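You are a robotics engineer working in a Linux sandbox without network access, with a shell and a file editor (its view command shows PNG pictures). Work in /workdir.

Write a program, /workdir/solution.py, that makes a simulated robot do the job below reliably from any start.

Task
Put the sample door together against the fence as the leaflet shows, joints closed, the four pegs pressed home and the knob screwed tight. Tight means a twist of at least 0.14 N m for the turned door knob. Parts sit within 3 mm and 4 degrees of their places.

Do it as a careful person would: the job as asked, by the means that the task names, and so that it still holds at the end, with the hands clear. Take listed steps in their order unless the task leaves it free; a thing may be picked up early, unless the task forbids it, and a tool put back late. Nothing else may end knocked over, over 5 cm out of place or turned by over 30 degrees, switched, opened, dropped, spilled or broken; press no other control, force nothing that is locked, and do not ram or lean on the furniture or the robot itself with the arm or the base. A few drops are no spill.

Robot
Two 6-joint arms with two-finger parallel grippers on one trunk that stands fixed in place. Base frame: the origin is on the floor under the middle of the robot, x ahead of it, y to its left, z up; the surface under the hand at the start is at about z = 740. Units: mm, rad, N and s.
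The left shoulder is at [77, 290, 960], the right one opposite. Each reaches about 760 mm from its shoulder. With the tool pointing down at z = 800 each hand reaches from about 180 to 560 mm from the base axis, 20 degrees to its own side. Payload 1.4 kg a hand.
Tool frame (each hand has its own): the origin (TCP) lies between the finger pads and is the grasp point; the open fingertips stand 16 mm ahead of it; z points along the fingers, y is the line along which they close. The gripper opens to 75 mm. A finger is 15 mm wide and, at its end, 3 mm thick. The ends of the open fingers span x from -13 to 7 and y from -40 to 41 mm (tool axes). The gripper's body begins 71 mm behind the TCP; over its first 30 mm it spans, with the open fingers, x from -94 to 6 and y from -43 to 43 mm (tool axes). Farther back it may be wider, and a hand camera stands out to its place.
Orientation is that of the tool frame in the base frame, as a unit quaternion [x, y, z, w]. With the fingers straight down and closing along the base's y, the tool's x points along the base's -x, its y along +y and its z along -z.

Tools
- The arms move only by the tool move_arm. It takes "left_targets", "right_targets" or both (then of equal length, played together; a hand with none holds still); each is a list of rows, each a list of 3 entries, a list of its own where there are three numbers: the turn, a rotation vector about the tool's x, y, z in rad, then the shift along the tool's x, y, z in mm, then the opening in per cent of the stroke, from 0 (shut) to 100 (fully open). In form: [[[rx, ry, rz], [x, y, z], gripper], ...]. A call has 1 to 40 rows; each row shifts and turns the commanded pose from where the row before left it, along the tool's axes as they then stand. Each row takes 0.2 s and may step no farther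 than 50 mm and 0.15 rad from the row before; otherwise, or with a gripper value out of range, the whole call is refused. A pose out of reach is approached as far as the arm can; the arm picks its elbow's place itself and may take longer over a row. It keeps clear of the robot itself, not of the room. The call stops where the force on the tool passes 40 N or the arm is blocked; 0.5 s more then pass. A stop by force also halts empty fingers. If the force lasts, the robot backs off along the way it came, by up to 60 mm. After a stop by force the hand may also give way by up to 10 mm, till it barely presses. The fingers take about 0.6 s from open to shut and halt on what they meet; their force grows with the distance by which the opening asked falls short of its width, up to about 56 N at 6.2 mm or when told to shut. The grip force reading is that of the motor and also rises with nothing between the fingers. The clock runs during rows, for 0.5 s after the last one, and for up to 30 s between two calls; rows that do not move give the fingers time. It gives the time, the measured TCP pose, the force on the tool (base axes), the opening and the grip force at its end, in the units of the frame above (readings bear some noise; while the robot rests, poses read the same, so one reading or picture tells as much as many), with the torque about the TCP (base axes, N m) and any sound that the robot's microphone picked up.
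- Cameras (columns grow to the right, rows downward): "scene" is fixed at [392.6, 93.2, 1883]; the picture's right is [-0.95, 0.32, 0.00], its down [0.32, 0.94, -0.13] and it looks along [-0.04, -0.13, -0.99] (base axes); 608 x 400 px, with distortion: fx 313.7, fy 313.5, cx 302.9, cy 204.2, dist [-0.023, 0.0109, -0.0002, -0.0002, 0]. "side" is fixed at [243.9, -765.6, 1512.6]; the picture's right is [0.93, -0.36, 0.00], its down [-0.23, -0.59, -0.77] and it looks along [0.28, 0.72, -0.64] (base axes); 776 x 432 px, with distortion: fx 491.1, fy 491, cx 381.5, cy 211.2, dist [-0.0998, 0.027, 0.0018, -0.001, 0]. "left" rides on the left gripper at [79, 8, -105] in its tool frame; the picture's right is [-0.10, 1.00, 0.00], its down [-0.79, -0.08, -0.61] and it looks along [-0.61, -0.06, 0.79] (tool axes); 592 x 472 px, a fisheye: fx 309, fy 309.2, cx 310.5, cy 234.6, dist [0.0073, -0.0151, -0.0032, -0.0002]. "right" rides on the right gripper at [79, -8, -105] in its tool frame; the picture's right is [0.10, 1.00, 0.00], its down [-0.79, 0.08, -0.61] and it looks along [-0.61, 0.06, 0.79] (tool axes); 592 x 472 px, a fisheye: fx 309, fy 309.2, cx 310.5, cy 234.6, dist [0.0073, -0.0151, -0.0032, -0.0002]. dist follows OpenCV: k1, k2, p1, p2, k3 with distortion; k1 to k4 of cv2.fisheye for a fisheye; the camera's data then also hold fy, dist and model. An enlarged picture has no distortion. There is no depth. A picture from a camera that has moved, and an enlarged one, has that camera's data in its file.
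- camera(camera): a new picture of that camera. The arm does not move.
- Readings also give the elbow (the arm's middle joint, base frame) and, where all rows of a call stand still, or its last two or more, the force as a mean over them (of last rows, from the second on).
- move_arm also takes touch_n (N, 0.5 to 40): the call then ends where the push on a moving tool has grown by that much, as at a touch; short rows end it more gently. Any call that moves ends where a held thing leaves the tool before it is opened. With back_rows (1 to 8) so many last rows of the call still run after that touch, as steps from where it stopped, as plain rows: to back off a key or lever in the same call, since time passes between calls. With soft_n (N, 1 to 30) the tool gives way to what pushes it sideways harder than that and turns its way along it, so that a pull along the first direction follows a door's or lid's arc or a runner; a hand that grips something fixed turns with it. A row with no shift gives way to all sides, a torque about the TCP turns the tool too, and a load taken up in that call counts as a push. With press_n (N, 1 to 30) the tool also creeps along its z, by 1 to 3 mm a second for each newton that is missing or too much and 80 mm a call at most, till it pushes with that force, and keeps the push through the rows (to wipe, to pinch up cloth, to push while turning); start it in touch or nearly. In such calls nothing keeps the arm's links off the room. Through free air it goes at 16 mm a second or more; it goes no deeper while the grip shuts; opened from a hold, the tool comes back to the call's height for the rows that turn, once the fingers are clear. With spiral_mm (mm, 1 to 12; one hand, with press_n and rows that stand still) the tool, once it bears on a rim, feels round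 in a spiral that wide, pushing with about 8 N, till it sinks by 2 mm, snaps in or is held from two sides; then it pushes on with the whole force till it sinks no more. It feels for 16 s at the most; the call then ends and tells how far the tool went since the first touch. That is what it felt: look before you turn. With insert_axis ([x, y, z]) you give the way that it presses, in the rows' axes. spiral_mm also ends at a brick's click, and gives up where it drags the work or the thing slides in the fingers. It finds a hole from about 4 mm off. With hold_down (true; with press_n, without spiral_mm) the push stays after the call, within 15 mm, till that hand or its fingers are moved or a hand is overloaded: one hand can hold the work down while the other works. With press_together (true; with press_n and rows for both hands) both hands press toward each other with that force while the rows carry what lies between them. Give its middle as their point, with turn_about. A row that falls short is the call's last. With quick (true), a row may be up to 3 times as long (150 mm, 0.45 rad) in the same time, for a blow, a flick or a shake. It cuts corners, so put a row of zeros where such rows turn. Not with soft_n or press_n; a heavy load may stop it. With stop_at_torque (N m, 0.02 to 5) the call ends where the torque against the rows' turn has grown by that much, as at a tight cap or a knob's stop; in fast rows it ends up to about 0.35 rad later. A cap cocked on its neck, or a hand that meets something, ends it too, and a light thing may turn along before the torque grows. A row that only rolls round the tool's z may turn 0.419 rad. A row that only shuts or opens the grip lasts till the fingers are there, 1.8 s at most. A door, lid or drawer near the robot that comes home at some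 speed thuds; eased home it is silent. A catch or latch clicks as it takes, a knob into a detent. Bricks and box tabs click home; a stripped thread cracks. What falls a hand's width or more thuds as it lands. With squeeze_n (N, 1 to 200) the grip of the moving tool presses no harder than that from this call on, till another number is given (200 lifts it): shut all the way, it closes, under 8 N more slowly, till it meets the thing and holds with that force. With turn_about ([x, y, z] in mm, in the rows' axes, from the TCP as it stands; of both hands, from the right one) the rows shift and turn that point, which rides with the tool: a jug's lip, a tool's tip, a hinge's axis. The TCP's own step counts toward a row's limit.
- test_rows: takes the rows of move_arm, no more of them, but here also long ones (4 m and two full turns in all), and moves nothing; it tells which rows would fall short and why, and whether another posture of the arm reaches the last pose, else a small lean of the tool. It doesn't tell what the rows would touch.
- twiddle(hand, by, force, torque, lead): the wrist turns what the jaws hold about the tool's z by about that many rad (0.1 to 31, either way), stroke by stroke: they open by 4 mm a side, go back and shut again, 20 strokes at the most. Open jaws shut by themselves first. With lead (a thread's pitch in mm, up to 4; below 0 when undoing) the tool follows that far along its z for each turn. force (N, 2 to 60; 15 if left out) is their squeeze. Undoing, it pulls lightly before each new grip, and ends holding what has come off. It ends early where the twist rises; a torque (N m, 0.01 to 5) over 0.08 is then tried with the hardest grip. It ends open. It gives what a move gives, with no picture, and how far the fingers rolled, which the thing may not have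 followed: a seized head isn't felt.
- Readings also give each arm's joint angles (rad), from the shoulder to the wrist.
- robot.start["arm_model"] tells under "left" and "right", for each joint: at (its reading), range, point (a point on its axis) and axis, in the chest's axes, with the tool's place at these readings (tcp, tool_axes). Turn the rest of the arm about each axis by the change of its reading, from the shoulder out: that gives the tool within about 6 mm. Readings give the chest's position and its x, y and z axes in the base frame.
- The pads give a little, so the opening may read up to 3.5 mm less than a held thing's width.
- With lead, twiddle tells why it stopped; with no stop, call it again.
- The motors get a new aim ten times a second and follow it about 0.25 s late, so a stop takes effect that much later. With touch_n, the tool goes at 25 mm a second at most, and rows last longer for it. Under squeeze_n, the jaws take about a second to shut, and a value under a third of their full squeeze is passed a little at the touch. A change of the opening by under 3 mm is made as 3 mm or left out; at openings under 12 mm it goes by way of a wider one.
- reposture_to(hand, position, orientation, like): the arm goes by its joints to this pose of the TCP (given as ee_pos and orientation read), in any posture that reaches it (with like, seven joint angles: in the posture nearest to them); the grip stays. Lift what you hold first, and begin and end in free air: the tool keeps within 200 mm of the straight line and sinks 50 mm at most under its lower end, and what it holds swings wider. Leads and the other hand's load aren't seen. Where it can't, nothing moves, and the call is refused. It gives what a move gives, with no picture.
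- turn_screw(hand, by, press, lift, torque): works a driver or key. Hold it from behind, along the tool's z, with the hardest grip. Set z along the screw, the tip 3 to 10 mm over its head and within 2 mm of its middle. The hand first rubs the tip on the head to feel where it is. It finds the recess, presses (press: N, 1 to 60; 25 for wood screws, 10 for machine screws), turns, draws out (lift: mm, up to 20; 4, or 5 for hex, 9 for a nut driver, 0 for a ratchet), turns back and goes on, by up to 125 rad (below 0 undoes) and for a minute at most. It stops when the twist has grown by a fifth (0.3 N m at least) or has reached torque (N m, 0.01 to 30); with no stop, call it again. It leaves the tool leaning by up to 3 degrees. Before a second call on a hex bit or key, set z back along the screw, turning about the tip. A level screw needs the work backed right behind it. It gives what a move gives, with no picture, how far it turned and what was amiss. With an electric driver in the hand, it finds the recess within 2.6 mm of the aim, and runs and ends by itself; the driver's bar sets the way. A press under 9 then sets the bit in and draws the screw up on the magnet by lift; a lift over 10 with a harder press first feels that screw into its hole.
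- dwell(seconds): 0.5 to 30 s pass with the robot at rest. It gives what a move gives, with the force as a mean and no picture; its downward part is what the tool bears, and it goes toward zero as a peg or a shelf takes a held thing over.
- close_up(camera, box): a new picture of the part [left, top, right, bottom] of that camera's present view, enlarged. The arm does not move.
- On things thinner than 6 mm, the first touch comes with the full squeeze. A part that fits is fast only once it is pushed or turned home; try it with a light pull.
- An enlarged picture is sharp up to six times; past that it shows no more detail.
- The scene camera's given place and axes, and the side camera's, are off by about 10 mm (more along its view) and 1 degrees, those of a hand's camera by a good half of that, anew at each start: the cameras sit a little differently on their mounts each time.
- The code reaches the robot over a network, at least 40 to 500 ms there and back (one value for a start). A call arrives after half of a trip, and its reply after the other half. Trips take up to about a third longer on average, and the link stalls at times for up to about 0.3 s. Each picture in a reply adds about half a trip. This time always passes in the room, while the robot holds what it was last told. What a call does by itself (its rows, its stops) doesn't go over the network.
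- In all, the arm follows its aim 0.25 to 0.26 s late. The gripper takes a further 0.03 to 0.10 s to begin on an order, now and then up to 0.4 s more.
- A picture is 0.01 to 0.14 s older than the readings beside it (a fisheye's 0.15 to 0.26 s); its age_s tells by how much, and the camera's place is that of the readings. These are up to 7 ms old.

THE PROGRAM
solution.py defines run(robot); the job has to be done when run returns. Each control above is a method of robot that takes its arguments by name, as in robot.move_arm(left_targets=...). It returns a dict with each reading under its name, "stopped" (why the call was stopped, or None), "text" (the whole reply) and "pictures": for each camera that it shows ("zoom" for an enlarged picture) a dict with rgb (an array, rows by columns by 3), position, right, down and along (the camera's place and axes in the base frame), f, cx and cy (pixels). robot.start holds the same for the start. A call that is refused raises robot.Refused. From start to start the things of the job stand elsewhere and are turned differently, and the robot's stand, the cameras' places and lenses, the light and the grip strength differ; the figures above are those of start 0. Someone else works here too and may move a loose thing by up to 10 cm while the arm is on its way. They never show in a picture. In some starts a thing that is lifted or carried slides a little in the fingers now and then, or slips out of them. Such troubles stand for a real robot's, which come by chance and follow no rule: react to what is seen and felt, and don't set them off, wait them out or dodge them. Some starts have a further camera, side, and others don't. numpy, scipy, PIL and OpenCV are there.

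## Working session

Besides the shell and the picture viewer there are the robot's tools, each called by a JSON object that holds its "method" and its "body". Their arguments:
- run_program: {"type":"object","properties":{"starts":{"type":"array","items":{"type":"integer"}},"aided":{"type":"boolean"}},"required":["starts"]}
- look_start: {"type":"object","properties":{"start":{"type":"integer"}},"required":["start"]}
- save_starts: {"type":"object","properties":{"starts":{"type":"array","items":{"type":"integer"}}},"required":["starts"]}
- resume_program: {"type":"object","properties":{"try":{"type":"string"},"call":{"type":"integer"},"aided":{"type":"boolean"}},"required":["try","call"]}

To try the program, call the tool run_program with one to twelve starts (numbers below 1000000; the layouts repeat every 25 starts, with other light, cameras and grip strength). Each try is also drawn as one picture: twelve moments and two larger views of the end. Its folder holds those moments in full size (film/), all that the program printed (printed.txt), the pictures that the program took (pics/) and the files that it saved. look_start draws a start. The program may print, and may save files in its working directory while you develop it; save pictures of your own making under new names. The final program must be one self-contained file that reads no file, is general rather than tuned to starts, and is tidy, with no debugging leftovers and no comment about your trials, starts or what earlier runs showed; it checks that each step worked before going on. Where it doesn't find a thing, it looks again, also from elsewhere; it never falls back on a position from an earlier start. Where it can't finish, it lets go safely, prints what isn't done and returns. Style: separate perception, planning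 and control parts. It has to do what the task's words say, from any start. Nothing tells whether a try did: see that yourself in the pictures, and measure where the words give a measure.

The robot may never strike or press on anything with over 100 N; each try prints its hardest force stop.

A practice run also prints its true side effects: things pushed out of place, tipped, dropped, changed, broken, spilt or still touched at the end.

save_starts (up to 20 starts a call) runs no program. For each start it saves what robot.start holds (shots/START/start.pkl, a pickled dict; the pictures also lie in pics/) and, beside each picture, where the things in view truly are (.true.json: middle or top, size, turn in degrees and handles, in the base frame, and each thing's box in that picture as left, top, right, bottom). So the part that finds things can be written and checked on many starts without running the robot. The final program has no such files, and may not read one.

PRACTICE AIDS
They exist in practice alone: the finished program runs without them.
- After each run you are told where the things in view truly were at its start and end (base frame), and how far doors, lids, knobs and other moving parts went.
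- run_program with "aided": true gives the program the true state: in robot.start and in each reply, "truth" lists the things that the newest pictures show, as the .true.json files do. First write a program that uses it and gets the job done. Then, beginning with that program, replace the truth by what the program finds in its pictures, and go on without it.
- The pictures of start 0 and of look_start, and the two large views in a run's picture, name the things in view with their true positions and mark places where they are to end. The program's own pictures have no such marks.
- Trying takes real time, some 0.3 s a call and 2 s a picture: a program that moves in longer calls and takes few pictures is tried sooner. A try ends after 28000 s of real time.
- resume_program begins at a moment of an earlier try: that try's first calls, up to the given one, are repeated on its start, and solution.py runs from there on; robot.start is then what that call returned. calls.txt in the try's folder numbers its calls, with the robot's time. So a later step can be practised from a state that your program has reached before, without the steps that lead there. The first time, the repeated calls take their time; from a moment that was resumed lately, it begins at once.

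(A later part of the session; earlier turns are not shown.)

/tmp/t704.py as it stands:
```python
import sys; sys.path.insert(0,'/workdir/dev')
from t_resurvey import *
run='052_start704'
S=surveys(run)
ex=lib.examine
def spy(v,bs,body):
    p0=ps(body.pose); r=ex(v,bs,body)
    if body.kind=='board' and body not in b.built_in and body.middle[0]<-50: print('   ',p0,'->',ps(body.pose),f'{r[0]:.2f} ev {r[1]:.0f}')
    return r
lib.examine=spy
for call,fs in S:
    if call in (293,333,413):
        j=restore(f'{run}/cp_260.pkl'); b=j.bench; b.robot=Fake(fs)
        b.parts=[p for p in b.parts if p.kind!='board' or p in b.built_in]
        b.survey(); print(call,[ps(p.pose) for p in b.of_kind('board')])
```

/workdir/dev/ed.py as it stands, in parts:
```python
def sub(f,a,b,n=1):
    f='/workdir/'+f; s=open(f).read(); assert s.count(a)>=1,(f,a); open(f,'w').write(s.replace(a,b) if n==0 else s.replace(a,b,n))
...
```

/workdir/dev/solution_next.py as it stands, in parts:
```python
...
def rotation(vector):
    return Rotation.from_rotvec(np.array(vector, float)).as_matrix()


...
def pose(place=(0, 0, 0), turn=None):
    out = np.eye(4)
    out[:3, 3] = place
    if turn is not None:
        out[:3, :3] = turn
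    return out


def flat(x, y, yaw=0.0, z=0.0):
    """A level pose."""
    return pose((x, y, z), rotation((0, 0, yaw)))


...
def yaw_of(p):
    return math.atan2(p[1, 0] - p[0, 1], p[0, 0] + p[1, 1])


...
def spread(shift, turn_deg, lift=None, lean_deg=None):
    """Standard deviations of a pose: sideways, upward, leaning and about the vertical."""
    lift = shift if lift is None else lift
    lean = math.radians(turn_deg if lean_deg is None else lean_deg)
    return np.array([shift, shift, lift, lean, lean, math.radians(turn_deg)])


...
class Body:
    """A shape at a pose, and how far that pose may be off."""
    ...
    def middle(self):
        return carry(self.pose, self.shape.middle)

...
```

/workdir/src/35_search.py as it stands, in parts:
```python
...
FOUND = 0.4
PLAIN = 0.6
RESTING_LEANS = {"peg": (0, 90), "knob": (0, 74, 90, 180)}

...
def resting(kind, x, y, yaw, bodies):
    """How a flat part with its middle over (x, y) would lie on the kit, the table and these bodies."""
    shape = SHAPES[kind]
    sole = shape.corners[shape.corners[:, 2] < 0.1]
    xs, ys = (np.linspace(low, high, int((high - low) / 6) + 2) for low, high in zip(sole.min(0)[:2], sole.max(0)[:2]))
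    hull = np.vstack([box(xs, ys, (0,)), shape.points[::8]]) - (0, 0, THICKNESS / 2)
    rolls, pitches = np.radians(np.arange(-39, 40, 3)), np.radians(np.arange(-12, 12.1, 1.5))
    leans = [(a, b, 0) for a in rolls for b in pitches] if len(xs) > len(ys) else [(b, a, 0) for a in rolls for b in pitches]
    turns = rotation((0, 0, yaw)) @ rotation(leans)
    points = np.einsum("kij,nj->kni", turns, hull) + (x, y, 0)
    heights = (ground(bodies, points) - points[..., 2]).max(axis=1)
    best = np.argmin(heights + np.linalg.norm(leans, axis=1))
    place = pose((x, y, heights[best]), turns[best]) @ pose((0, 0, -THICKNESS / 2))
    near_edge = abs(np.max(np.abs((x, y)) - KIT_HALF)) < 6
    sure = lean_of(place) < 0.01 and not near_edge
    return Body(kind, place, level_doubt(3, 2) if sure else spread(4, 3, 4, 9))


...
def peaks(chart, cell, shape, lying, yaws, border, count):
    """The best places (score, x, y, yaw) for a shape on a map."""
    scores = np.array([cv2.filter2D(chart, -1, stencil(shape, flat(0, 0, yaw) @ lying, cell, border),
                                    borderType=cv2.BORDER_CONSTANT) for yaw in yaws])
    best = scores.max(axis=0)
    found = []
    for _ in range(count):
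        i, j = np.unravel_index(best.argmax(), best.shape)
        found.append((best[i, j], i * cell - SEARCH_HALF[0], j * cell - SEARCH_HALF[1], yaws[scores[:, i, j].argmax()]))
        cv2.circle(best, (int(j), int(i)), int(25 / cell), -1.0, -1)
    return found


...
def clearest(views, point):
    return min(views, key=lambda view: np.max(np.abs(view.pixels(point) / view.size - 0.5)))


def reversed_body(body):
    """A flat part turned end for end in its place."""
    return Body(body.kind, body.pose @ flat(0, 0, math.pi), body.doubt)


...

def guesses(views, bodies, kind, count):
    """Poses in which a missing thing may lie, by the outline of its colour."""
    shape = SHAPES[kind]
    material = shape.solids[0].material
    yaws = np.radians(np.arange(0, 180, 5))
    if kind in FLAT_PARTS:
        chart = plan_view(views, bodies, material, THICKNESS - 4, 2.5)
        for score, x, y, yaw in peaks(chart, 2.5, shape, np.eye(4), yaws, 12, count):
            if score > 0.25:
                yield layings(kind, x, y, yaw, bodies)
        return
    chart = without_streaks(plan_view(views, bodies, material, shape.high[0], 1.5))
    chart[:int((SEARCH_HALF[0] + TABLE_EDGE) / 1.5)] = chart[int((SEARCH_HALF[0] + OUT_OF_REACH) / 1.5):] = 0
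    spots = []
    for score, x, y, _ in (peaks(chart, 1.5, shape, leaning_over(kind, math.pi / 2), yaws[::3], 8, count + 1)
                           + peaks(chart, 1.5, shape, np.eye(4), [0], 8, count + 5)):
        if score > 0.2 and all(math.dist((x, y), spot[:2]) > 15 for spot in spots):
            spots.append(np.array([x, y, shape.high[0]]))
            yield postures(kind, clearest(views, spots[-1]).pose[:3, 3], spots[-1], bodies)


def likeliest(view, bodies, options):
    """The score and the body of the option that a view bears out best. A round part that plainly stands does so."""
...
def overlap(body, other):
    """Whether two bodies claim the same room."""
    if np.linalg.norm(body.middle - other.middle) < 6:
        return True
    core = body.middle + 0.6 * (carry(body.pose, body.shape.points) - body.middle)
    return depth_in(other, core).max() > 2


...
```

```bash
cd /workdir; python3 - <<'E'
import sys; sys.path.insert(0,'dev')
from ed import *
f='src/35_search.py'
sub(f,'''def guesses(views''','''def proppings(body):
    """A flat part as it may lie where it has come down on the edge of something else, either way round."""
    length = np.eye(3)[(body.shape.high - body.shape.low).argmax()]
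    centre = flat(*body.middle[:2], yaw_of(body.pose), body.middle[2] + 6)
    options = [Body(body.kind, centre @ pose(turn=rotation(roll * length)) @ pose(-body.shape.middle), LEANING_DOUBT)
               for roll in (0, 0.38, -0.38)]
    return options + [reversed_body(option) for option in options]


def guesses(views''')
sub(f,'''    found = []
    for score, body in sorted(rated''','''    if kind in FLAT_PARTS:
        rated += [likeliest(clearest(views, body.middle), bodies, proppings(body)) for score, body in rated
                  if 0.15 < score <= FOUND and not any(other > FOUND and overlap(body, seen) for other, seen in rated)]
    found = []
    for score, body in sorted(rated''')
sub(f,'else spread(4, 3, 4, 9))','else LEANING_DOUBT)')
sub(f,'RESTING_LEANS =','LEANING_DOUBT = spread(4, 3, 4, 9)\nRESTING_LEANS =')
E
python3 /tmp/t704.py; cat dev/t_survey.py
```

```text
    (-95.0 85.0 0.0 10.0 0.0) -> (-95.8 85.4 -0.0 8.9 0.0) 0.36 ev 124
    (-95.0 85.0 0.0 -170.0 0.0) -> (-95.7 85.4 0.0 -171.1 0.0) 0.33 ev 122
    (-90.0 60.0 0.0 10.0 0.0) -> (-95.8 85.3 -0.0 8.9 0.0) 0.36 ev 130
    (-90.0 60.0 0.0 -170.0 0.0) -> (-95.7 85.4 0.0 -171.1 0.0) 0.34 ev 126
    (-100.0 110.0 0.0 10.0 0.0) -> (-95.8 85.3 0.0 8.9 0.0) 0.36 ev 122
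    (-100.0 110.0 0.0 -170.0 0.0) -> (-95.7 85.4 0.0 -171.1 0.0) 0.33 ev 122
    (-95.8 85.4 6.0 8.9 0.0) -> (-95.1 85.8 6.4 8.9 4.2) 0.44 ev 151
    (-98.9 84.9 7.6 8.9 21.8) -> (-95.1 86.1 9.6 8.9 6.9) 0.67 ev 254
    (-92.3 85.9 5.7 8.9 21.8) -> (-91.4 86.4 7.0 8.9 23.6) 0.66 ev 388
    (-95.8 85.4 6.0 -171.1 0.0) -> (-94.8 86.0 7.7 -171.0 6.7) 0.34 ev 132
    (-98.9 84.9 7.6 -171.1 21.8) -> (-93.8 86.2 9.6 -171.1 8.9) 0.42 ev 144
    (-92.3 85.9 5.7 -171.1 21.8) -> (-89.4 86.4 6.2 -171.0 29.1) 0.46 ev 226
    (-95.8 85.3 6.0 8.9 0.0) -> (-95.1 85.8 6.4 8.9 4.2) 0.44 ev 157
    (-98.9 84.8 7.6 8.9 21.8) -> (-95.0 86.1 9.5 8.9 7.0) 0.67 ev 254
    (-92.3 85.9 5.7 8.9 21.8) -> (-91.4 86.4 7.0 8.9 23.6) 0.66 ev 388
    (-95.8 85.3 6.0 -171.1 0.0) -> (-94.6 86.0 7.7 -171.0 7.4) 0.34 ev 126
    (-98.9 84.8 7.6 -171.1 21.8) -> (-93.7 86.2 9.6 -171.1 8.8) 0.42 ev 144
    (-92.3 85.9 5.7 -171.1 21.8) -> (-89.4 86.4 6.2 -171.0 28.9) 0.47 ev 228
    (-95.8 85.3 6.0 8.9 0.0) -> (-95.1 85.8 6.4 8.9 4.3) 0.44 ev 151
    (-98.9 84.8 7.6 8.9 21.8) -> (-95.1 86.2 9.6 8.9 7.0) 0.67 ev 254
    (-92.3 85.9 5.7 8.9 21.8) -> (-91.4 86.4 7.1 8.9 23.6) 0.65 ev 382
    (-95.8 85.3 6.0 -171.1 0.0) -> (-94.6 86.0 7.7 -171.0 7.3) 0.34 ev 132
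    (-98.9 84.8 7.6 -171.1 21.8) -> (-93.8 86.2 9.6 -171.1 8.9) 0.41 ev 141
    (-92.3 85.9 5.7 -171.1 21.8) -> (-89.4 86.4 6.2 -171.0 29.1) 0.46 ev 226
293 ['(76.4 0.9 0.0 -0.1 0.0)', '(40.4 1.0 0.0 -0.1 0.0)', '(4.4 1.1 0.0 -0.1 0.0)', '(-91.4 86.4 7.1 8.9 23.6)']
    (-95.0 85.0 0.0 10.0 0.0) -> (-95.7 85.3 -0.0 9.0 0.0) 0.39 ev 154
    (-95.0 85.0 0.0 -170.0 0.0) -> (-95.6 85.4 0.0 -171.0 0.0) 0.35 ev 140
    (-90.0 60.0 0.0 10.0 0.0) -> (-95.7 85.3 -0.0 9.0 0.0) 0.39 ev 154
    (-90.0 60.0 0.0 -170.0 0.0) -> (-95.6 85.4 0.0 -171.0 0.0) 0.36 ev 142
    (-100.0 110.0 0.0 10.0 0.0) -> (-95.7 85.3 0.0 9.0 0.0) 0.39 ev 154
    (-100.0 110.0 0.0 -170.0 0.0) -> (-95.6 85.4 0.0 -171.0 0.0) 0.35 ev 139
    (-95.7 85.3 6.0 9.0 0.0) -> (-95.0 85.8 6.4 8.9 4.6) 0.44 ev 156
    (-98.8 84.8 7.6 9.0 21.8) -> (-95.1 86.2 9.4 9.0 6.6) 0.53 ev 230
    (-92.2 85.9 5.7 9.0 21.8) -> (-91.4 86.3 6.8 8.9 23.5) 0.66 ev 389
    (-95.7 85.3 6.0 -171.0 0.0) -> (-94.5 86.0 7.4 -171.0 7.4) 0.34 ev 132
    (-98.8 84.8 7.6 -171.0 21.8) -> (-93.8 86.3 9.5 -171.0 9.2) 0.43 ev 159
    (-92.2 85.9 5.7 -171.0 21.8) -> (-89.3 86.4 6.1 -171.0 29.5) 0.47 ev 228
    (-95.7 85.3 6.0 9.0 0.0) -> (-95.0 85.8 6.4 8.9 4.7) 0.44 ev 162
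    (-98.8 84.8 7.6 9.0 21.8) -> (-95.1 86.2 9.4 9.0 6.6) 0.53 ev 229
    (-92.2 85.9 5.7 9.0 21.8) -> (-91.4 86.3 6.8 8.9 23.5) 0.65 ev 386
    (-95.7 85.3 6.0 -171.0 0.0) -> (-94.6 86.0 7.5 -171.0 7.1) 0.34 ev 130
    (-98.8 84.8 7.6 -171.0 21.8) -> (-93.8 86.3 9.5 -171.0 9.2) 0.43 ev 158
    (-92.2 85.9 5.7 -171.0 21.8) -> (-89.3 86.4 6.1 -171.0 29.5) 0.47 ev 228
    (-95.7 85.3 6.0 9.0 0.0) -> (-95.1 85.8 6.3 8.9 4.4) 0.44 ev 156
    (-98.9 84.8 7.6 9.0 21.8) -> (-95.1 86.2 9.4 9.0 6.6) 0.53 ev 230
    (-92.3 85.9 5.7 9.0 21.8) -> (-91.4 86.4 6.8 8.9 23.6) 0.66 ev 396
    (-95.7 85.3 6.0 -171.0 0.0) -> (-94.4 86.0 7.3 -171.0 7.7) 0.35 ev 134
    (-98.9 84.8 7.6 -171.0 21.8) -> (-93.8 86.3 9.5 -171.0 9.2) 0.43 ev 159
    (-92.3 85.9 5.7 -171.0 21.8) -> (-89.3 86.4 6.1 -171.0 29.3) 0.46 ev 222
333 ['(76.4 0.9 0.0 -0.1 0.0)', '(40.4 1.0 0.0 -0.1 0.0)', '(4.4 1.1 0.0 -0.1 0.0)', '(-91.4 86.4 7.1 8.9 23.6)']
    (-95.0 85.0 0.0 10.0 0.0) -> (-95.7 85.3 0.0 9.0 0.0) 0.37 ev 130
    (-95.0 85.0 0.0 -170.0 0.0) -> (-95.6 85.4 0.0 -171.0 0.0) 0.36 ev 146
    (-90.0 60.0 0.0 10.0 0.0) -> (-95.7 85.3 -0.0 9.0 0.0) 0.37 ev 130
    (-90.0 60.0 0.0 -170.0 0.0) -> (-95.6 85.4 0.0 -171.0 0.0) 0.36 ev 145
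    (-100.0 110.0 0.0 10.0 0.0) -> (-95.7 85.3 0.0 9.0 0.0) 0.37 ev 138
    (-100.0 110.0 0.0 -170.0 0.0) -> (-95.6 85.4 0.0 -171.0 0.0) 0.36 ev 145
    (-95.6 85.4 6.0 -171.0 0.0) -> (-94.4 86.0 7.3 -171.0 7.8) 0.34 ev 115
    (-92.5 85.9 7.6 -171.0 21.8) -> (-89.6 86.6 7.9 -171.0 29.5) 0.47 ev 232
    (-99.1 84.8 5.7 -171.0 21.8) -> (-93.4 86.1 8.0 -171.2 8.9) 0.41 ev 142
    (-95.6 85.4 6.0 9.0 0.0) -> (-94.9 85.8 6.6 8.9 5.4) 0.45 ev 166
    (-92.5 85.9 7.6 9.0 21.8) -> (-91.7 86.6 8.4 8.9 23.5) 0.66 ev 394
    (-99.1 84.8 5.7 9.0 21.8) -> (-94.7 86.0 7.9 8.9 6.8) 0.67 ev 263
    (-95.6 85.4 6.0 -171.0 0.0) -> (-94.4 86.0 7.3 -171.0 7.8) 0.34 ev 129
    (-92.5 85.9 7.6 -171.0 21.8) -> (-89.6 86.6 7.9 -171.0 29.4) 0.47 ev 234
    (-99.0 84.9 5.7 -171.0 21.8) -> (-93.4 86.1 8.0 -171.2 8.9) 0.41 ev 148
    (-95.6 85.4 6.0 9.0 0.0) -> (-94.8 85.8 6.5 8.9 5.4) 0.45 ev 164
    (-92.5 85.9 7.6 9.0 21.8) -> (-91.7 86.6 8.4 8.9 23.5) 0.65 ev 392
    (-99.0 84.9 5.7 9.0 21.8) -> (-94.7 86.0 7.9 8.9 6.8) 0.67 ev 263
    (-95.6 85.4 6.0 -171.0 0.0) -> (-94.5 86.0 7.4 -171.0 7.6) 0.34 ev 133
    (-92.5 85.9 7.6 -171.0 21.8) -> (-89.6 86.6 7.9 -171.0 29.6) 0.47 ev 232
    (-99.1 84.8 5.7 -171.0 21.8) -> (-93.4 86.1 8.0 -171.2 8.9) 0.41 ev 148
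    (-95.6 85.4 6.0 9.0 0.0) -> (-94.9 85.9 6.5 8.9 5.2) 0.45 ev 164
    (-92.5 85.9 7.6 9.0 21.8) -> (-91.7 86.6 8.4 8.9 23.5) 0.65 ev 386
    (-99.1 84.8 5.7 9.0 21.8) -> (-94.7 86.0 8.0 8.9 6.8) 0.67 ev 263
413 ['(76.4 0.9 0.0 -0.1 0.0)', '(40.4 1.0 0.0 -0.1 0.0)', '(4.4 1.1 0.0 -0.1 0.0)', '(-91.6 86.5 7.7 8.9 23.5)']
"""replay the first survey of recorded runs; print errors against the layout's truth"""
import sys; sys.path.insert(0,'/workdir/dev')
from lib import *
import glob,re,multiprocessing as mp
def load(f):
    d=json.load(open(f[:-4]+'.json')); d['rgb']=cv2.imread(f)[...,::-1].copy(); return d
class Fake:
    def __init__(s,run):
        fs=sorted(glob.glob(f'/workdir/runs/{run}/pics/*.png'))
        s.scene=[f for f in fs if f.endswith('scene.png') and '000_' not in f]; s.zoom=[f for f in fs if f.endswith('zoom.png')]
    def camera(s,camera): return {'pictures':{'scene':load(s.scene.pop(0))}}
    def close_up(s,camera,box): return {'pictures':{'zoom':load(s.zoom.pop(0))}}
def one(run):
    s=int(run.split('start')[1]); K,B=truth_world(truth_things(s))
    b=Bench(Fake(run)); keep=[]; ov=b.overview
    b.overview=lambda:keep.extend(ov()) or keep
    t=time.time()
    try: b.survey()
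    except Exception as e: return f'{run} {e!r}'
    errs=[]
    for p in b.parts:
        c=[t for t in B if t.kind==p.kind]
        if p.kind=='peg' or not c: continue
        q=min(c,key=lambda t:np.linalg.norm(t.middle-p.middle)); errs.append((p.kind[:2],q.middle-p.middle,p.middle))
    E=np.array([e[1] for e in errs]); med=np.median(E,axis=0); w=errs[np.abs(E[:,:2]).max(axis=1).argmax()]
    if len(sys.argv)>1: cv2.imwrite(f'/tmp/sv_{run}.jpg',np.hstack([cv2.resize(draw(v,b.bodies,1.5),None,fx=1,fy=1)[:900] if False else cv2.copyMakeBorder(im:=draw(v,b.bodies,1.3),0,800-im.shape[0],0,4,0) for v in keep]))
    return f'{run:13s} n{len(b.parts)} med {med[:2].round(1)} worst {w[0]} {w[1][:2].round(1)} z{w[2][2]:.0f} f{keep[0].focus[0]:.0f} {time.time()-t:.0f}s'
if __name__=='__main__':
    runs=sys.argv[1:] or [r for r in sorted(d.split('/')[-1] for d in glob.glob('/workdir/runs/0*')) if r[:3] in('031','037','039','041') or int(r[:3])>41]
    with mp.Pool(2) as p:
        for l in p.imap(one,runs): print(l,flush=True)
```

```bash
cd /workdir; nproc; (time python3 dev/t_survey.py $(ls runs | grep -E '^(042|043|052)_')) 2>&1 | cut -c1-120; grep -n "snap\|=====.*peg" runs/051_start708/log.txt | cut -c1-200; cat runs/051_start708/printed.txt
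```

```text
2
Still running in the background as job /tmp/bash_jobs.1000/42c2908df920 (pid 17831).
```

```bash
cd /workdir; cat src/50_arm.py
```

```text
# ----------------------------------------------------------------------------
# Control: the arms
# ----------------------------------------------------------------------------

JOINTS = [0, 1, 3, 4, 5, 6]
SHOULDER = 1
STIFFNESS = np.array([80.0, 80.0, 80.0, 10.0, 10.0, 10.0]) * 1000
FRICTION_LAG = np.radians([0.5, 1.8, 0.8, 1.0, 0.8, 0.8])
SLIP_NOISE = np.radians([0.1, 0.2, 0.3, 0.2, 0.15, 0.13])
SLIDING = np.radians([0.3, 0.15, 0.15, 0.15, 0.15, 0.15])
PLAY = np.radians(0.25)
WEIGHT_SAG = np.radians([0, 0.2, 0.2, 0.5, 0.5, 0.5])
USUAL_WEIGHTS = np.array([0, 8, 5, 0.6, 0, 0])
POSE_NOISE = spread(0.15, 0.1)
JOINT_NOISE = math.radians(0.03)
STRAIGHTEST_ELBOW = 0.6
LENS = (79, 0, -105, 1)
BASE_FRONT = 195.0
BASE_TOP = 865.0
CROSSING = 160.0
TIP = (0, 0, FINGERTIP)
NO_FORCE = np.zeros(3)
FULL_SQUEEZE = 200
PUSHING_PACE = 18.0


class Chain:
    """An arm's kinematics, as the robot states them."""

    def __init__(self, start, side):
        model = start["arm_model"][side]
        chest = pose(start["chest position"], Rotation.from_matrix(np.transpose(start["chest axes"])).as_matrix())
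        self.zero = np.array(model["at"])[JOINTS]
        self.low, self.high = np.array(model["range"])[JOINTS].T
        self.low[2] = STRAIGHTEST_ELBOW - 0.1
        self.pivots = carry(chest, np.array(model["point"])[JOINTS])
        self.axes = unit(np.array(model["axis"])[JOINTS]) @ chest[:3, :3].T
        self.screws = np.zeros((6, 4, 4))
        self.screws[:, :3, :3] = np.cross(np.eye(3), self.axes[:, None])
        self.screws[:, :3, 3] = np.cross(self.pivots, self.axes)
        self.tool = chest @ pose(model["tcp"], Rotation.from_matrix(np.transpose(model["tool_axes"])).as_matrix())

    def frames(self, joints):
        """The tool's pose, and each joint's axis and a point on it. Takes one set of joints or many."""
        angles = (joints - self.zero)[..., None, None]
        steps = np.eye(4) + np.sin(angles) * self.screws + (1 - np.cos(angles)) * (self.screws @ self.screws)
        links = np.stack(list(itertools.accumulate(np.moveaxis(steps, -3, 0), np.matmul)), axis=-3)
        axes, pivots = (np.einsum("...nij,nj->...ni", links[..., :3, :3], items) for items in (self.axes, self.pivots))
        return links[..., -1, :, :] @ self.tool, axes, pivots + links[..., :3, 3]

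    def place(self, joints):
        return self.frames(joints)[0]

    def jacobian(self, joints, point=(0, 0, 0)):
        """How a point of the tool shifts, and how the tool turns, with each joint."""
        tool, axes, pivots = self.frames(joints)
        return np.vstack([np.cross(axes, carry(tool, point) - pivots).T, axes.T])

    def guess(self, targets):
        """Joints that head the arm and the hand about the right way for these poses."""
        def bearing(p):
            return np.arctan2(p[..., 1, 3] - self.pivots[0, 1], p[..., 0, 3] - self.pivots[0, 0])
        swing = bearing(targets) - bearing(self.tool)
        turn = targets[..., :3, :3] @ self.tool[:3, :3].T
        yaw = np.arctan2(turn[..., 1, 0] - turn[..., 0, 1], turn[..., 0, 0] + turn[..., 1, 1])
        joints = np.tile(self.zero, (*swing.shape, 1))
        joints[..., 0] += swing * np.sign(self.axes[0, 2])
        joints[..., 5] = wrap(joints[..., 5] + (yaw - swing) * np.sign(self.axes[5, 2]))
        return joints

    def solve(self, targets, joints):
        """The joints for one pose or many, from nearby ones; NaN where there are none."""
        for _ in range(20):
            tool, axes, pivots = self.frames(joints)
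            turn = rotation_vector(targets[..., :3, :3] @ np.swapaxes(tool[..., :3, :3], -1, -2))
            error = np.concatenate([targets[..., :3, 3] - tool[..., :3, 3], 200 * turn], axis=-1)
            missed = np.linalg.norm(error, axis=-1, keepdims=True) > 0.005
            if not missed.any():
                break
            slopes = np.concatenate([np.cross(axes, tool[..., None, :3, 3] - pivots), 200 * axes], axis=-1)
            step = np.linalg.solve(slopes @ np.swapaxes(slopes, -1, -2) + 4 * np.eye(6), slopes @ error[..., None])[..., 0]
            joints = joints + step / np.maximum(1, np.abs(step).max(axis=-1, keepdims=True) / 0.5)
        return np.where(missed, np.nan, joints)

    def margin(self, joints):
        """How far the joints are from their ends, and the hand from where the robot won't let it go; below 0 if beyond.

        The hand's camera is kept off the robot's base, and the hand off the other arm's side.
        """
        tool = self.place(joints)
        lens = tool @ LENS
        clear = np.minimum(np.maximum(lens[..., 0] - BASE_FRONT, lens[..., 2] - BASE_TOP),
                           CROSSING + np.sign(self.pivots[0, 1]) * tool[..., 1, 3]) / 150
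        return np.nan_to_num(np.minimum(np.minimum(joints - self.low, self.high - joints).min(axis=-1), clear), nan=-1.0)

    def weights(self, joints):
        """About how the arm's own weight loads each joint (N m)."""
        tool, axes, pivots = self.frames(joints)
        masses = np.array([0, 1.4, 1.0, 0.45, 0.4, 0.8])
        centres = (pivots + np.vstack([pivots[1:], tool[:3, 3]])) / 2
        return np.array([masses[j:] @ np.cross(centres[j:] - pivots[j], (0, 0, -0.00981)) @ axes[j] for j in range(6)])


class Calibration:
    """Where an arm's tool truly is over the kit, learnt from its camera (a Kalman filter).

    The unknowns are the kit's pose, the tool's pose on the wrist, and for each
    joint an offset, its give under weight, its play and a passing error.
    """

    PASSING = np.radians([0.15, 0.1, 0.12, 0.15, 0.15, 0.15])

    def __init__(self, chain, kit):
        self.chain = chain
        self.kit = kit
        self.state = np.zeros(36)
        self.covariance = np.diag(np.concatenate([
            spread(20, 1.5, 2, 0.2), spread(4, 0.7), np.radians(np.full(6, 2.0)),
            (0.0001, 0.002, 0.002, 0.005, 0.01, 0.001), np.radians([0.25, 0.06, 0.08, 0.08, 0.08, 0.08]),
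            self.PASSING]) ** 2)
        self.seen_at = chain.zero

    def kept(self, joints):
        """How much of the passing error is left this far from the last picture."""
        return math.exp(-np.linalg.norm(joints - self.seen_at) / 0.5)

    def factors(self, joints, play):
        return np.hstack([np.eye(6), np.diag(self.chain.weights(joints)), np.diag(play), np.eye(6) * self.kept(joints)])

    def frames(self):
        return nudge(self.kit, self.state[:6]), nudge(np.eye(4), self.state[6:12])

    def tool(self, joints, play):
        kit, wrist = self.frames()
        return inverse(kit) @ self.chain.place(joints + self.factors(joints, play) @ self.state[12:]) @ wrist

    def true_joints(self, targets, near=None):
        kit, wrist = self.frames()
        targets = kit @ targets @ inverse(wrist)
        return self.chain.solve(targets, self.chain.guess(targets) if near is None else near)

    def joints(self, target, near, play):
        """The readings at which the tool truly has a pose; NaN if there are none."""
        true = self.true_joints(target, near)
        readings = true - self.factors(true, play) @ self.state[12:]
        return true - self.factors(readings, play) @ self.state[12:]

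    def margins(self, targets):
        """How far the joints would be from their ends at each of many poses."""
        return self.chain.margin(self.true_joints(targets) - self.state[12:18])

    def bearing(self, place):
        """The yaw in which a place on the kit lies from the shoulder."""
        away = place[:3, 3] - carry(inverse(self.frames()[0]), self.chain.pivots[0])
        return math.atan2(away[1], away[0])

    def expect(self, joints, play, mount):
        """Get ready for a picture from here. Gives the camera's pose and its covariance."""
        kept = self.kept(joints)
        self.state[30:] *= kept
        self.covariance[30:] *= kept
        self.covariance[:, 30:] *= kept
        self.covariance[30:, 30:] += np.diag(self.PASSING ** 2) * (1.2 - kept ** 2)
        self.seen_at = joints
        camera, state = self.tool(joints, play) @ mount, self.state
        self.slopes = np.empty((6, len(state)))
        for index, step in enumerate(1e-5 * np.eye(len(state))):
            self.state = state + step
            self.slopes[:, index] = gap(camera, self.tool(joints, play) @ mount) / 1e-5
        self.state, self.camera = state, camera
        return camera, self.slopes @ self.covariance @ self.slopes.T

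    def learn(self, camera, covariance):
        """Take in what the picture made of the expected camera."""
        expected = self.slopes @ self.covariance @ self.slopes.T
        gain = self.covariance @ self.slopes.T @ np.linalg.inv(expected)
        self.state = self.state + gain @ gap(self.camera, camera)
        self.covariance = self.covariance - gain @ (expected - covariance) @ gain.T


class Lag:
    """By how much each joint stays behind its command (a Kalman filter).

    The unknowns are how far the robot's command lies from where it is thought to be,
    each joint's bias and its lag from friction (both in part from the arm's weight).
    """

    def __init__(self, chain):
        self.chain = chain
        self.state = np.r_[np.zeros(18), FRICTION_LAG, np.zeros(6)]
        self.covariance = np.diag(np.r_[np.zeros(6), np.radians(np.full(6, 0.15)), WEIGHT_SAG, 0.25 * FRICTION_LAG,
                                        WEIGHT_SAG] ** 2)

    def factors(self, joints, direction):
        weights = self.chain.weights(joints)
        return np.hstack([np.eye(6), np.diag(weights), np.diag(direction),
                          np.diag(direction * (np.abs(weights) - USUAL_WEIGHTS))])

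    def lead(self, joints, direction):
        return self.factors(joints, direction * np.ones(6)) @ self.state[6:]

    def twists(self, joints):
        _, axes, pivots = self.chain.frames(joints)
        return np.vstack([np.cross(pivots, axes).T, axes.T])

    def forget_command(self, joints, doubt):
        twists = self.twists(joints) * doubt
        self.covariance[:6] = self.covariance[:, :6] = 0
        self.covariance[:6, :6] = twists @ twists.T

    def learn(self, joints, lag, direction, way):
        """Take in the lag after a move, and give the correction for the commanded pose.

        Direction tells which way each joint slid last (0 if it stuck). A lag
        that is far from the expected one comes from a touch and counts little.
        """
        self.covariance[6:12, 6:12] += np.eye(6) * math.radians(0.02 + 0.1 * min(way, 1.0)) ** 2
        rows = np.hstack([-np.linalg.inv(self.twists(joints)), self.factors(joints, direction)])
        noise = np.diag(np.where(direction != 0, SLIP_NOISE, FRICTION_LAG) ** 2)
        expected, surprise = rows @ self.covariance @ rows.T, lag - rows @ self.state
        oddness = surprise @ np.linalg.solve(expected + noise, surprise)
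        gain = self.covariance @ rows.T @ np.linalg.inv(expected + noise * max(1.0, oddness / 20) ** 2)
        self.state = self.state + gain @ surprise
        self.covariance = self.covariance - gain @ rows @ self.covariance
        correction = pose(self.state[:3].copy(), rotation(self.state[3:6]))
        self.state[:6] = 0
        return correction


class Arm:
    """Moves one hand to true poses over the kit, in spite of soft joints with friction."""

    def __init__(self, robot, side):
        self.robot = robot
        self.side = side
        self.sign = 1 if side == "left" else -1
        self.chain = Chain(robot.start, side)
        self.lag = Lag(self.chain)
        self.play = np.zeros(6)
        self.snaps = 0
        self.joints = np.array(robot.start[f"{side}_joint angles"])[JOINTS]
        self.read(robot.start)
        self.find_command(SLIP_NOISE)
        self.grip = 100.0
        self.calibration = None
        self.stated_mount = inverse(self.reading) @ stated_pose(robot.start["pictures"][side])
        self.mount = None
        self.held = None
        self.hold = None
        self.parked = False

    def read(self, reply):
        """Take in a reply. The joints' coarse readings are refined by that of the tool's pose."""
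        joints = np.array(reply[f"{self.side}_joint angles"])[JOINTS]
        tool = pose(reply[f"{self.side}_ee_pos"], Rotation.from_quat(reply[f"{self.side}_orientation"]).as_matrix())
        slopes = self.chain.jacobian(joints) / POSE_NOISE[:, None]
        joints += np.linalg.solve(slopes.T @ slopes + np.eye(6) / JOINT_NOISE ** 2,
                                  slopes.T @ (gap(self.chain.place(joints), tool) / POSE_NOISE))
        self.pass_through(joints)
        self.opening = reply[f"{self.side}_gripper_width"]
        self.reading = tool
        self.snaps += "snap" in str(reply.get("heard"))
        self.reply = reply

    def pass_through(self, joints):
        self.play = np.clip(self.play + (joints - self.joints) / PLAY, -1, 1)
        self.joints = joints

    @property
    def tool(self):
        return self.calibration.tool(self.joints, self.play)

    @property
    def is_shut(self):
        return self.opening < 3

    @property
    def load(self):
        """The pose of what the hand holds."""
        return self.tool @ self.hold

    def joints_for(self, target, near=None):
        joints = self.calibration.joints(target, near, self.play)
        if self.chain.margin(joints) < 0:
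            raise Trouble(f"the {self.side} arm can't reach {np.round(target[:3, 3])}")
        return joints

    def slopes(self, point, joints=None):
        """How a point of the tool shifts over the kit, and how the tool turns, with each joint."""
        slopes = self.chain.jacobian(self.joints if joints is None else joints, point)
        return twice(self.calibration.frames()[0][:3, :3].T) @ slopes

    def plunge(self, point):
        """Where a point of the tool goes for each mm of height as the shoulder alone turns."""
        way = self.slopes(point)[:3, SHOULDER]
        return way / way[2]

    def leaning(self, joints, force, point):
        """By how much the joints have to be led so that a point of the tool pushes with a force (and a torque, N mm)."""
        return self.slopes(point, joints)[:len(force)].T @ force / STIFFNESS

    @property
    def twist(self):
        """The torque (N m) against a clockwise turn about the vertical, with the arm's own friction."""
        return self.reply[f"{self.side}_torque"][2]

    def row(self, target):
        """The row that takes the command to a pose, rounded as the robot takes it."""
        step = inverse(self.commanded) @ target
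        turn, shift = rotation_vector(step[:3, :3]).round(4), step[:3, 3].round(1)
        self.commanded = self.commanded @ pose(shift, rotation(turn))
        return [turn.tolist(), shift.tolist(), float(self.grip)]

    def send(self, commands, rest=0, **options):
        """Run through joint commands, one a row, and stand still for some more rows."""
        rows, stride = [], 3.2 if options.get("quick") else 1
        for command in commands:
            whole = gap(self.commanded, self.chain.place(command))
            count = int(max(np.linalg.norm(whole[:3]) / 40, np.linalg.norm(whole[3:]) / 0.13) / stride) + 1
            rows += [self.row(self.chain.place(joints)) for joints in np.linspace(self.command, command, count + 1)[1:]]
            self.command = command
        rows += [[[0, 0, 0], [0, 0, 0], float(self.grip)]] * rest
        for first in range(0, len(rows), 40):
            self.read(self.robot.move_arm(**{f"{self.side}_targets": rows[first:first + 40]}, **options))
            trouble = self.reply["stopped"] or any("out of reach" in key for key in self.reply)
            if trouble:
                self.find_command(2 * FRICTION_LAG)
            if trouble and (commands or self.held or "left the tool" not in str(self.reply["stopped"])):
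                raise Trouble(f"the {self.side} arm stopped short: {self.reply['stopped'] or 'out of reach'}")
            if self.held and self.is_shut:
                raise Trouble(f"the {self.held.kind} has slipped out of the {self.side} hand")

    def find_command(self, doubt):
        """Where the robot has set the command by itself, take it to lie where the arm is."""
        self.command = self.joints + self.lag.lead(self.joints, 0)
        self.commanded = self.chain.place(self.command)
        self.lag.forget_command(self.joints, doubt)

    def run(self, path, force=None, point=TIP):
        """Follow a path of joint readings. Each joint that is to move is led by its lag, the others rest in the middle.

        A move in touch has a force, with which a point of the tool pushes.
        """
        stops = np.vstack([self.joints, *path])
        directions = np.sign(np.diff(stops, axis=0)) * (np.abs(np.diff(stops, axis=0)) > 1e-5)
        if len(path) > 1:
            path, directions = stops, np.vstack([directions[0], directions])
        self.send([joints + self.lag.lead(joints, direction) + (0 if force is None else self.leaning(joints, force, point))
                   for joints, direction in zip(path, directions)], rest=1)
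        moved = (self.joints - np.where(directions[-1] > 0, stops.min(axis=0), stops.max(axis=0))) * directions[-1]
        self.play = np.where(moved > 2 * PLAY, directions[-1], self.play)
        if force is None:
            slid, way = np.where(moved > SLIDING, directions[-1], 0), float(np.linalg.norm(self.joints - stops[0]))
            self.commanded = self.lag.learn(self.joints, self.command - self.joints, slid, way) @ self.commanded
            self.command = self.chain.solve(self.commanded, self.command)

    def swing(self, target, pace=30.0):
        """Go to a pose with the hand's height and lean kept even: straight with a load, else as the joints like best."""
        start, goal = self.tool, self.joints_for(target)
        count = int(1.3 * max(np.linalg.norm(gap(start, target)[:3]), 300 * np.abs(goal - self.joints).max()) / pace) + 3
        shares = np.arange(1, count + 1) / count
        leans = [pose((0, 0, end[2, 3]), rotation((0, 0, -heading(end))) @ end[:3, :3]) for end in (start, target)]
        path = []
        for share in 0.3 * shares + 0.7 * (3 * shares ** 2 - 2 * shares ** 3):
            plain = self.joints + share * (goal - self.joints)
            tool = self.calibration.tool(plain, self.play)
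            over = (blend(start, target, share) if self.held else tool)[:2, 3]
            even = self.calibration.joints(flat(*over, heading(tool)) @ blend(*leans, share), plain, self.play)
            path.append(even if self.chain.margin(even) > 0 else plain)
        self.run(path)
        if np.linalg.norm(self.error(target)[:3]) > 8:
            self.lag.forget_command(self.joints, 2 * FRICTION_LAG)

    def trace(self, targets, force=None, point=TIP):
        path = [self.joints]
        for target in targets:
            path.append(self.joints_for(target, path[-1]))
        self.run(path[1:], force, point)

    def line(self, target, pace=8.0, force=None, point=TIP):
        """Move the tool straight to a pose."""
        start = self.tool
        whole = gap(start, target)
        count = int(max(np.linalg.norm(whole[:3]), 150 * np.linalg.norm(whole[3:])) / pace) + 1
        self.trace([blend(start, target, share) for share in np.arange(1, count + 1) / count], force, point)

    def orbit(self, start, centre, angle, rise=0.0, force=None):
        """From a pose, turn the tool about the vertical through a point and raise it on the way."""
        count = int(abs(angle) / 0.125) + 1
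        self.trace([flat(*centre[:2], share * angle, share * rise) @ shifted(start, *-centre[:2])
                    for share in np.arange(1, count + 1) / count], force, carry(inverse(start), centre))

    def dip(self, depth, point):
        """Lower a point of the tool by the shoulder alone. That way is exact, as no other joint slips."""
        step = np.eye(6)[SHOULDER] * -depth / self.slopes(point)[2, SHOULDER]
        self.run([self.joints + step * share for share in (0.33, 0.67, 1)], NO_FORCE)

    def drive(self, start, end, direction, limit, tolerance, force):
        """Push something along with the fingertips, from one pose of the tool till they are close to another.

        The push grows as the hand is held back, up to a limit, and the hand is led back to its line as it strays.
        With a force, the push ends that much firmer.
        """
        length = gap(start @ pose(TIP), end @ pose(TIP))[:3] @ direction
        push, lead = 0.0, np.zeros(3)
        for _ in range(40):
            left = self.error(end, TIP)[:3] @ direction
            if left < tolerance or push > limit:
                break
            rest = max(left - PUSHING_PACE, 0.3 * left - tolerance, 0)
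            target = shifted(blend(end, start, min(rest / max(length, 0.01), 1)), *direction * min(length - rest, 0))
            self.line(shifted(target, *lead), 5, push * direction)
            error = self.error(target, TIP)[:3]
            give = direction @ self.slopes(TIP)[:3] @ self.leaning(self.joints, direction, TIP)
            push += 0.7 * (error @ direction) / give
            lead = np.clip(lead + 0.5 * (error - direction * (error @ direction)), -5, 5)
        if force and left < tolerance + 2:
            self.line(shifted(end, *(lead + direction)), 5, (np.clip(push, 0, 3) + force) * direction)

    def can_push(self, joints, force, point):
        """Whether the robot lets the command stay as far beyond the arm as this push needs."""
        lead = gap(self.chain.place(joints), self.chain.place(joints + self.leaning(joints, force, point)))
        return np.linalg.norm(lead[:3]) < 116 and np.linalg.norm(lead[3:]) < math.radians(15.3)

    def push(self, joints, force, point):
        """Push on something fixed, which the tool touches with the joints at these readings."""
        self.send([joints + self.lag.lead(joints, 0) + self.leaning(joints, force, point)], rest=1)

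    def thrust(self, joints, steady, peak, point):
        """From a steady push, push harder for a moment."""
        low, high = (joints + self.lag.lead(joints, 0) + self.leaning(joints, force, point) for force in (steady, peak))
        self.send([high, high, low, low], quick=True)

    def relax(self):
        self.run([self.joints], NO_FORCE)

    def error(self, target, point=(0, 0, 0)):
        """The step that would bring a point of the tool to where the target has it."""
        return gap(self.tool @ pose(point), target @ pose(point))

    def measure(self, tolerance, point, dipping):
        """Turns an error into shares of the tolerance. Before a dip, what counts sideways is where the dip would end."""
        scale = np.eye(6)
        if dipping:
            scale[:2, 2] = -self.plunge(point)[:2]
        return scale / tolerance[:, None]

    def correction(self, error, measure, point):
        """The joint steps likeliest to bring an error within its tolerance. Each joint that moves adds its slip."""
        slopes, wanted = measure @ self.slopes(point), measure @ error
        options = []
        for chosen in np.array(list(itertools.product((False, True), repeat=6)))[1:]:
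            step = np.zeros(6)
            step[chosen] = np.linalg.lstsq(slopes[:, chosen], wanted, rcond=None)[0]
            left = wanted - slopes @ step
            scatter = np.linalg.norm(slopes * SLIP_NOISE * np.where(chosen, 1, 0.15), axis=1)
            options.append((np.prod(ndtr((1 - left) / scatter) - ndtr((-1 - left) / scatter)), step))
        return max(options, key=lambda option: option[0])[1]

    def is_at(self, target, tolerance, point=(0, 0, 0), dipping=False):
        return np.abs(self.measure(tolerance, point, dipping) @ self.error(target, point)).max() <= 1

    def settle(self, target, tolerance, point=(0, 0, 0), dipping=False, tries=8):
        """Correct the pose till a point of the tool is within the tolerance, which widens a little with each try.

        A joint that hasn't moved is led a little farther the next time.
        """
        extra = np.zeros(6)
        for attempt in range(tries):
            if self.is_at(target, tolerance * (1 + 0.08 * attempt), point, dipping):
                return
            step = self.correction(self.error(target, point), self.measure(tolerance, point, dipping), point)
            extra *= extra * step > 0
            before = self.joints
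            self.run([before + step + extra])
            stuck = (np.abs(step) > 2 * SLIDING) & ((self.joints - before) * step < 0.3 * step ** 2)
            most = FRICTION_LAG * (0.5 if dipping else 1)
            extra = np.clip(extra + stuck * np.sign(step) * 2 * SLIDING, -most, most)
        error = self.error(target, point)
        if np.linalg.norm(error[:3]) > 5:
            raise Trouble(f"the {self.side} hand is held back by {error[:3].round()} mm")

    def set_opening(self, opening):
        self.grip = float(np.clip(100 * opening / STROKE, 0, 100))
        self.send([], 2)

    def shut(self, squeeze=FULL_SQUEEZE):
        self.grip = 0.0
        self.send([], 2, squeeze_n=squeeze)

    def picture(self):
        """A picture from the hand's camera, taken at rest."""
        for _ in range(3):
            picture = self.robot.camera(camera=self.side)["pictures"][self.side]
            drift = gap(self.reading, stated_pose(picture) @ inverse(self.stated_mount))
            if np.all(np.abs(drift) < spread(2, 0.6)):
                break
            self.send([], 1)
        return picture
```

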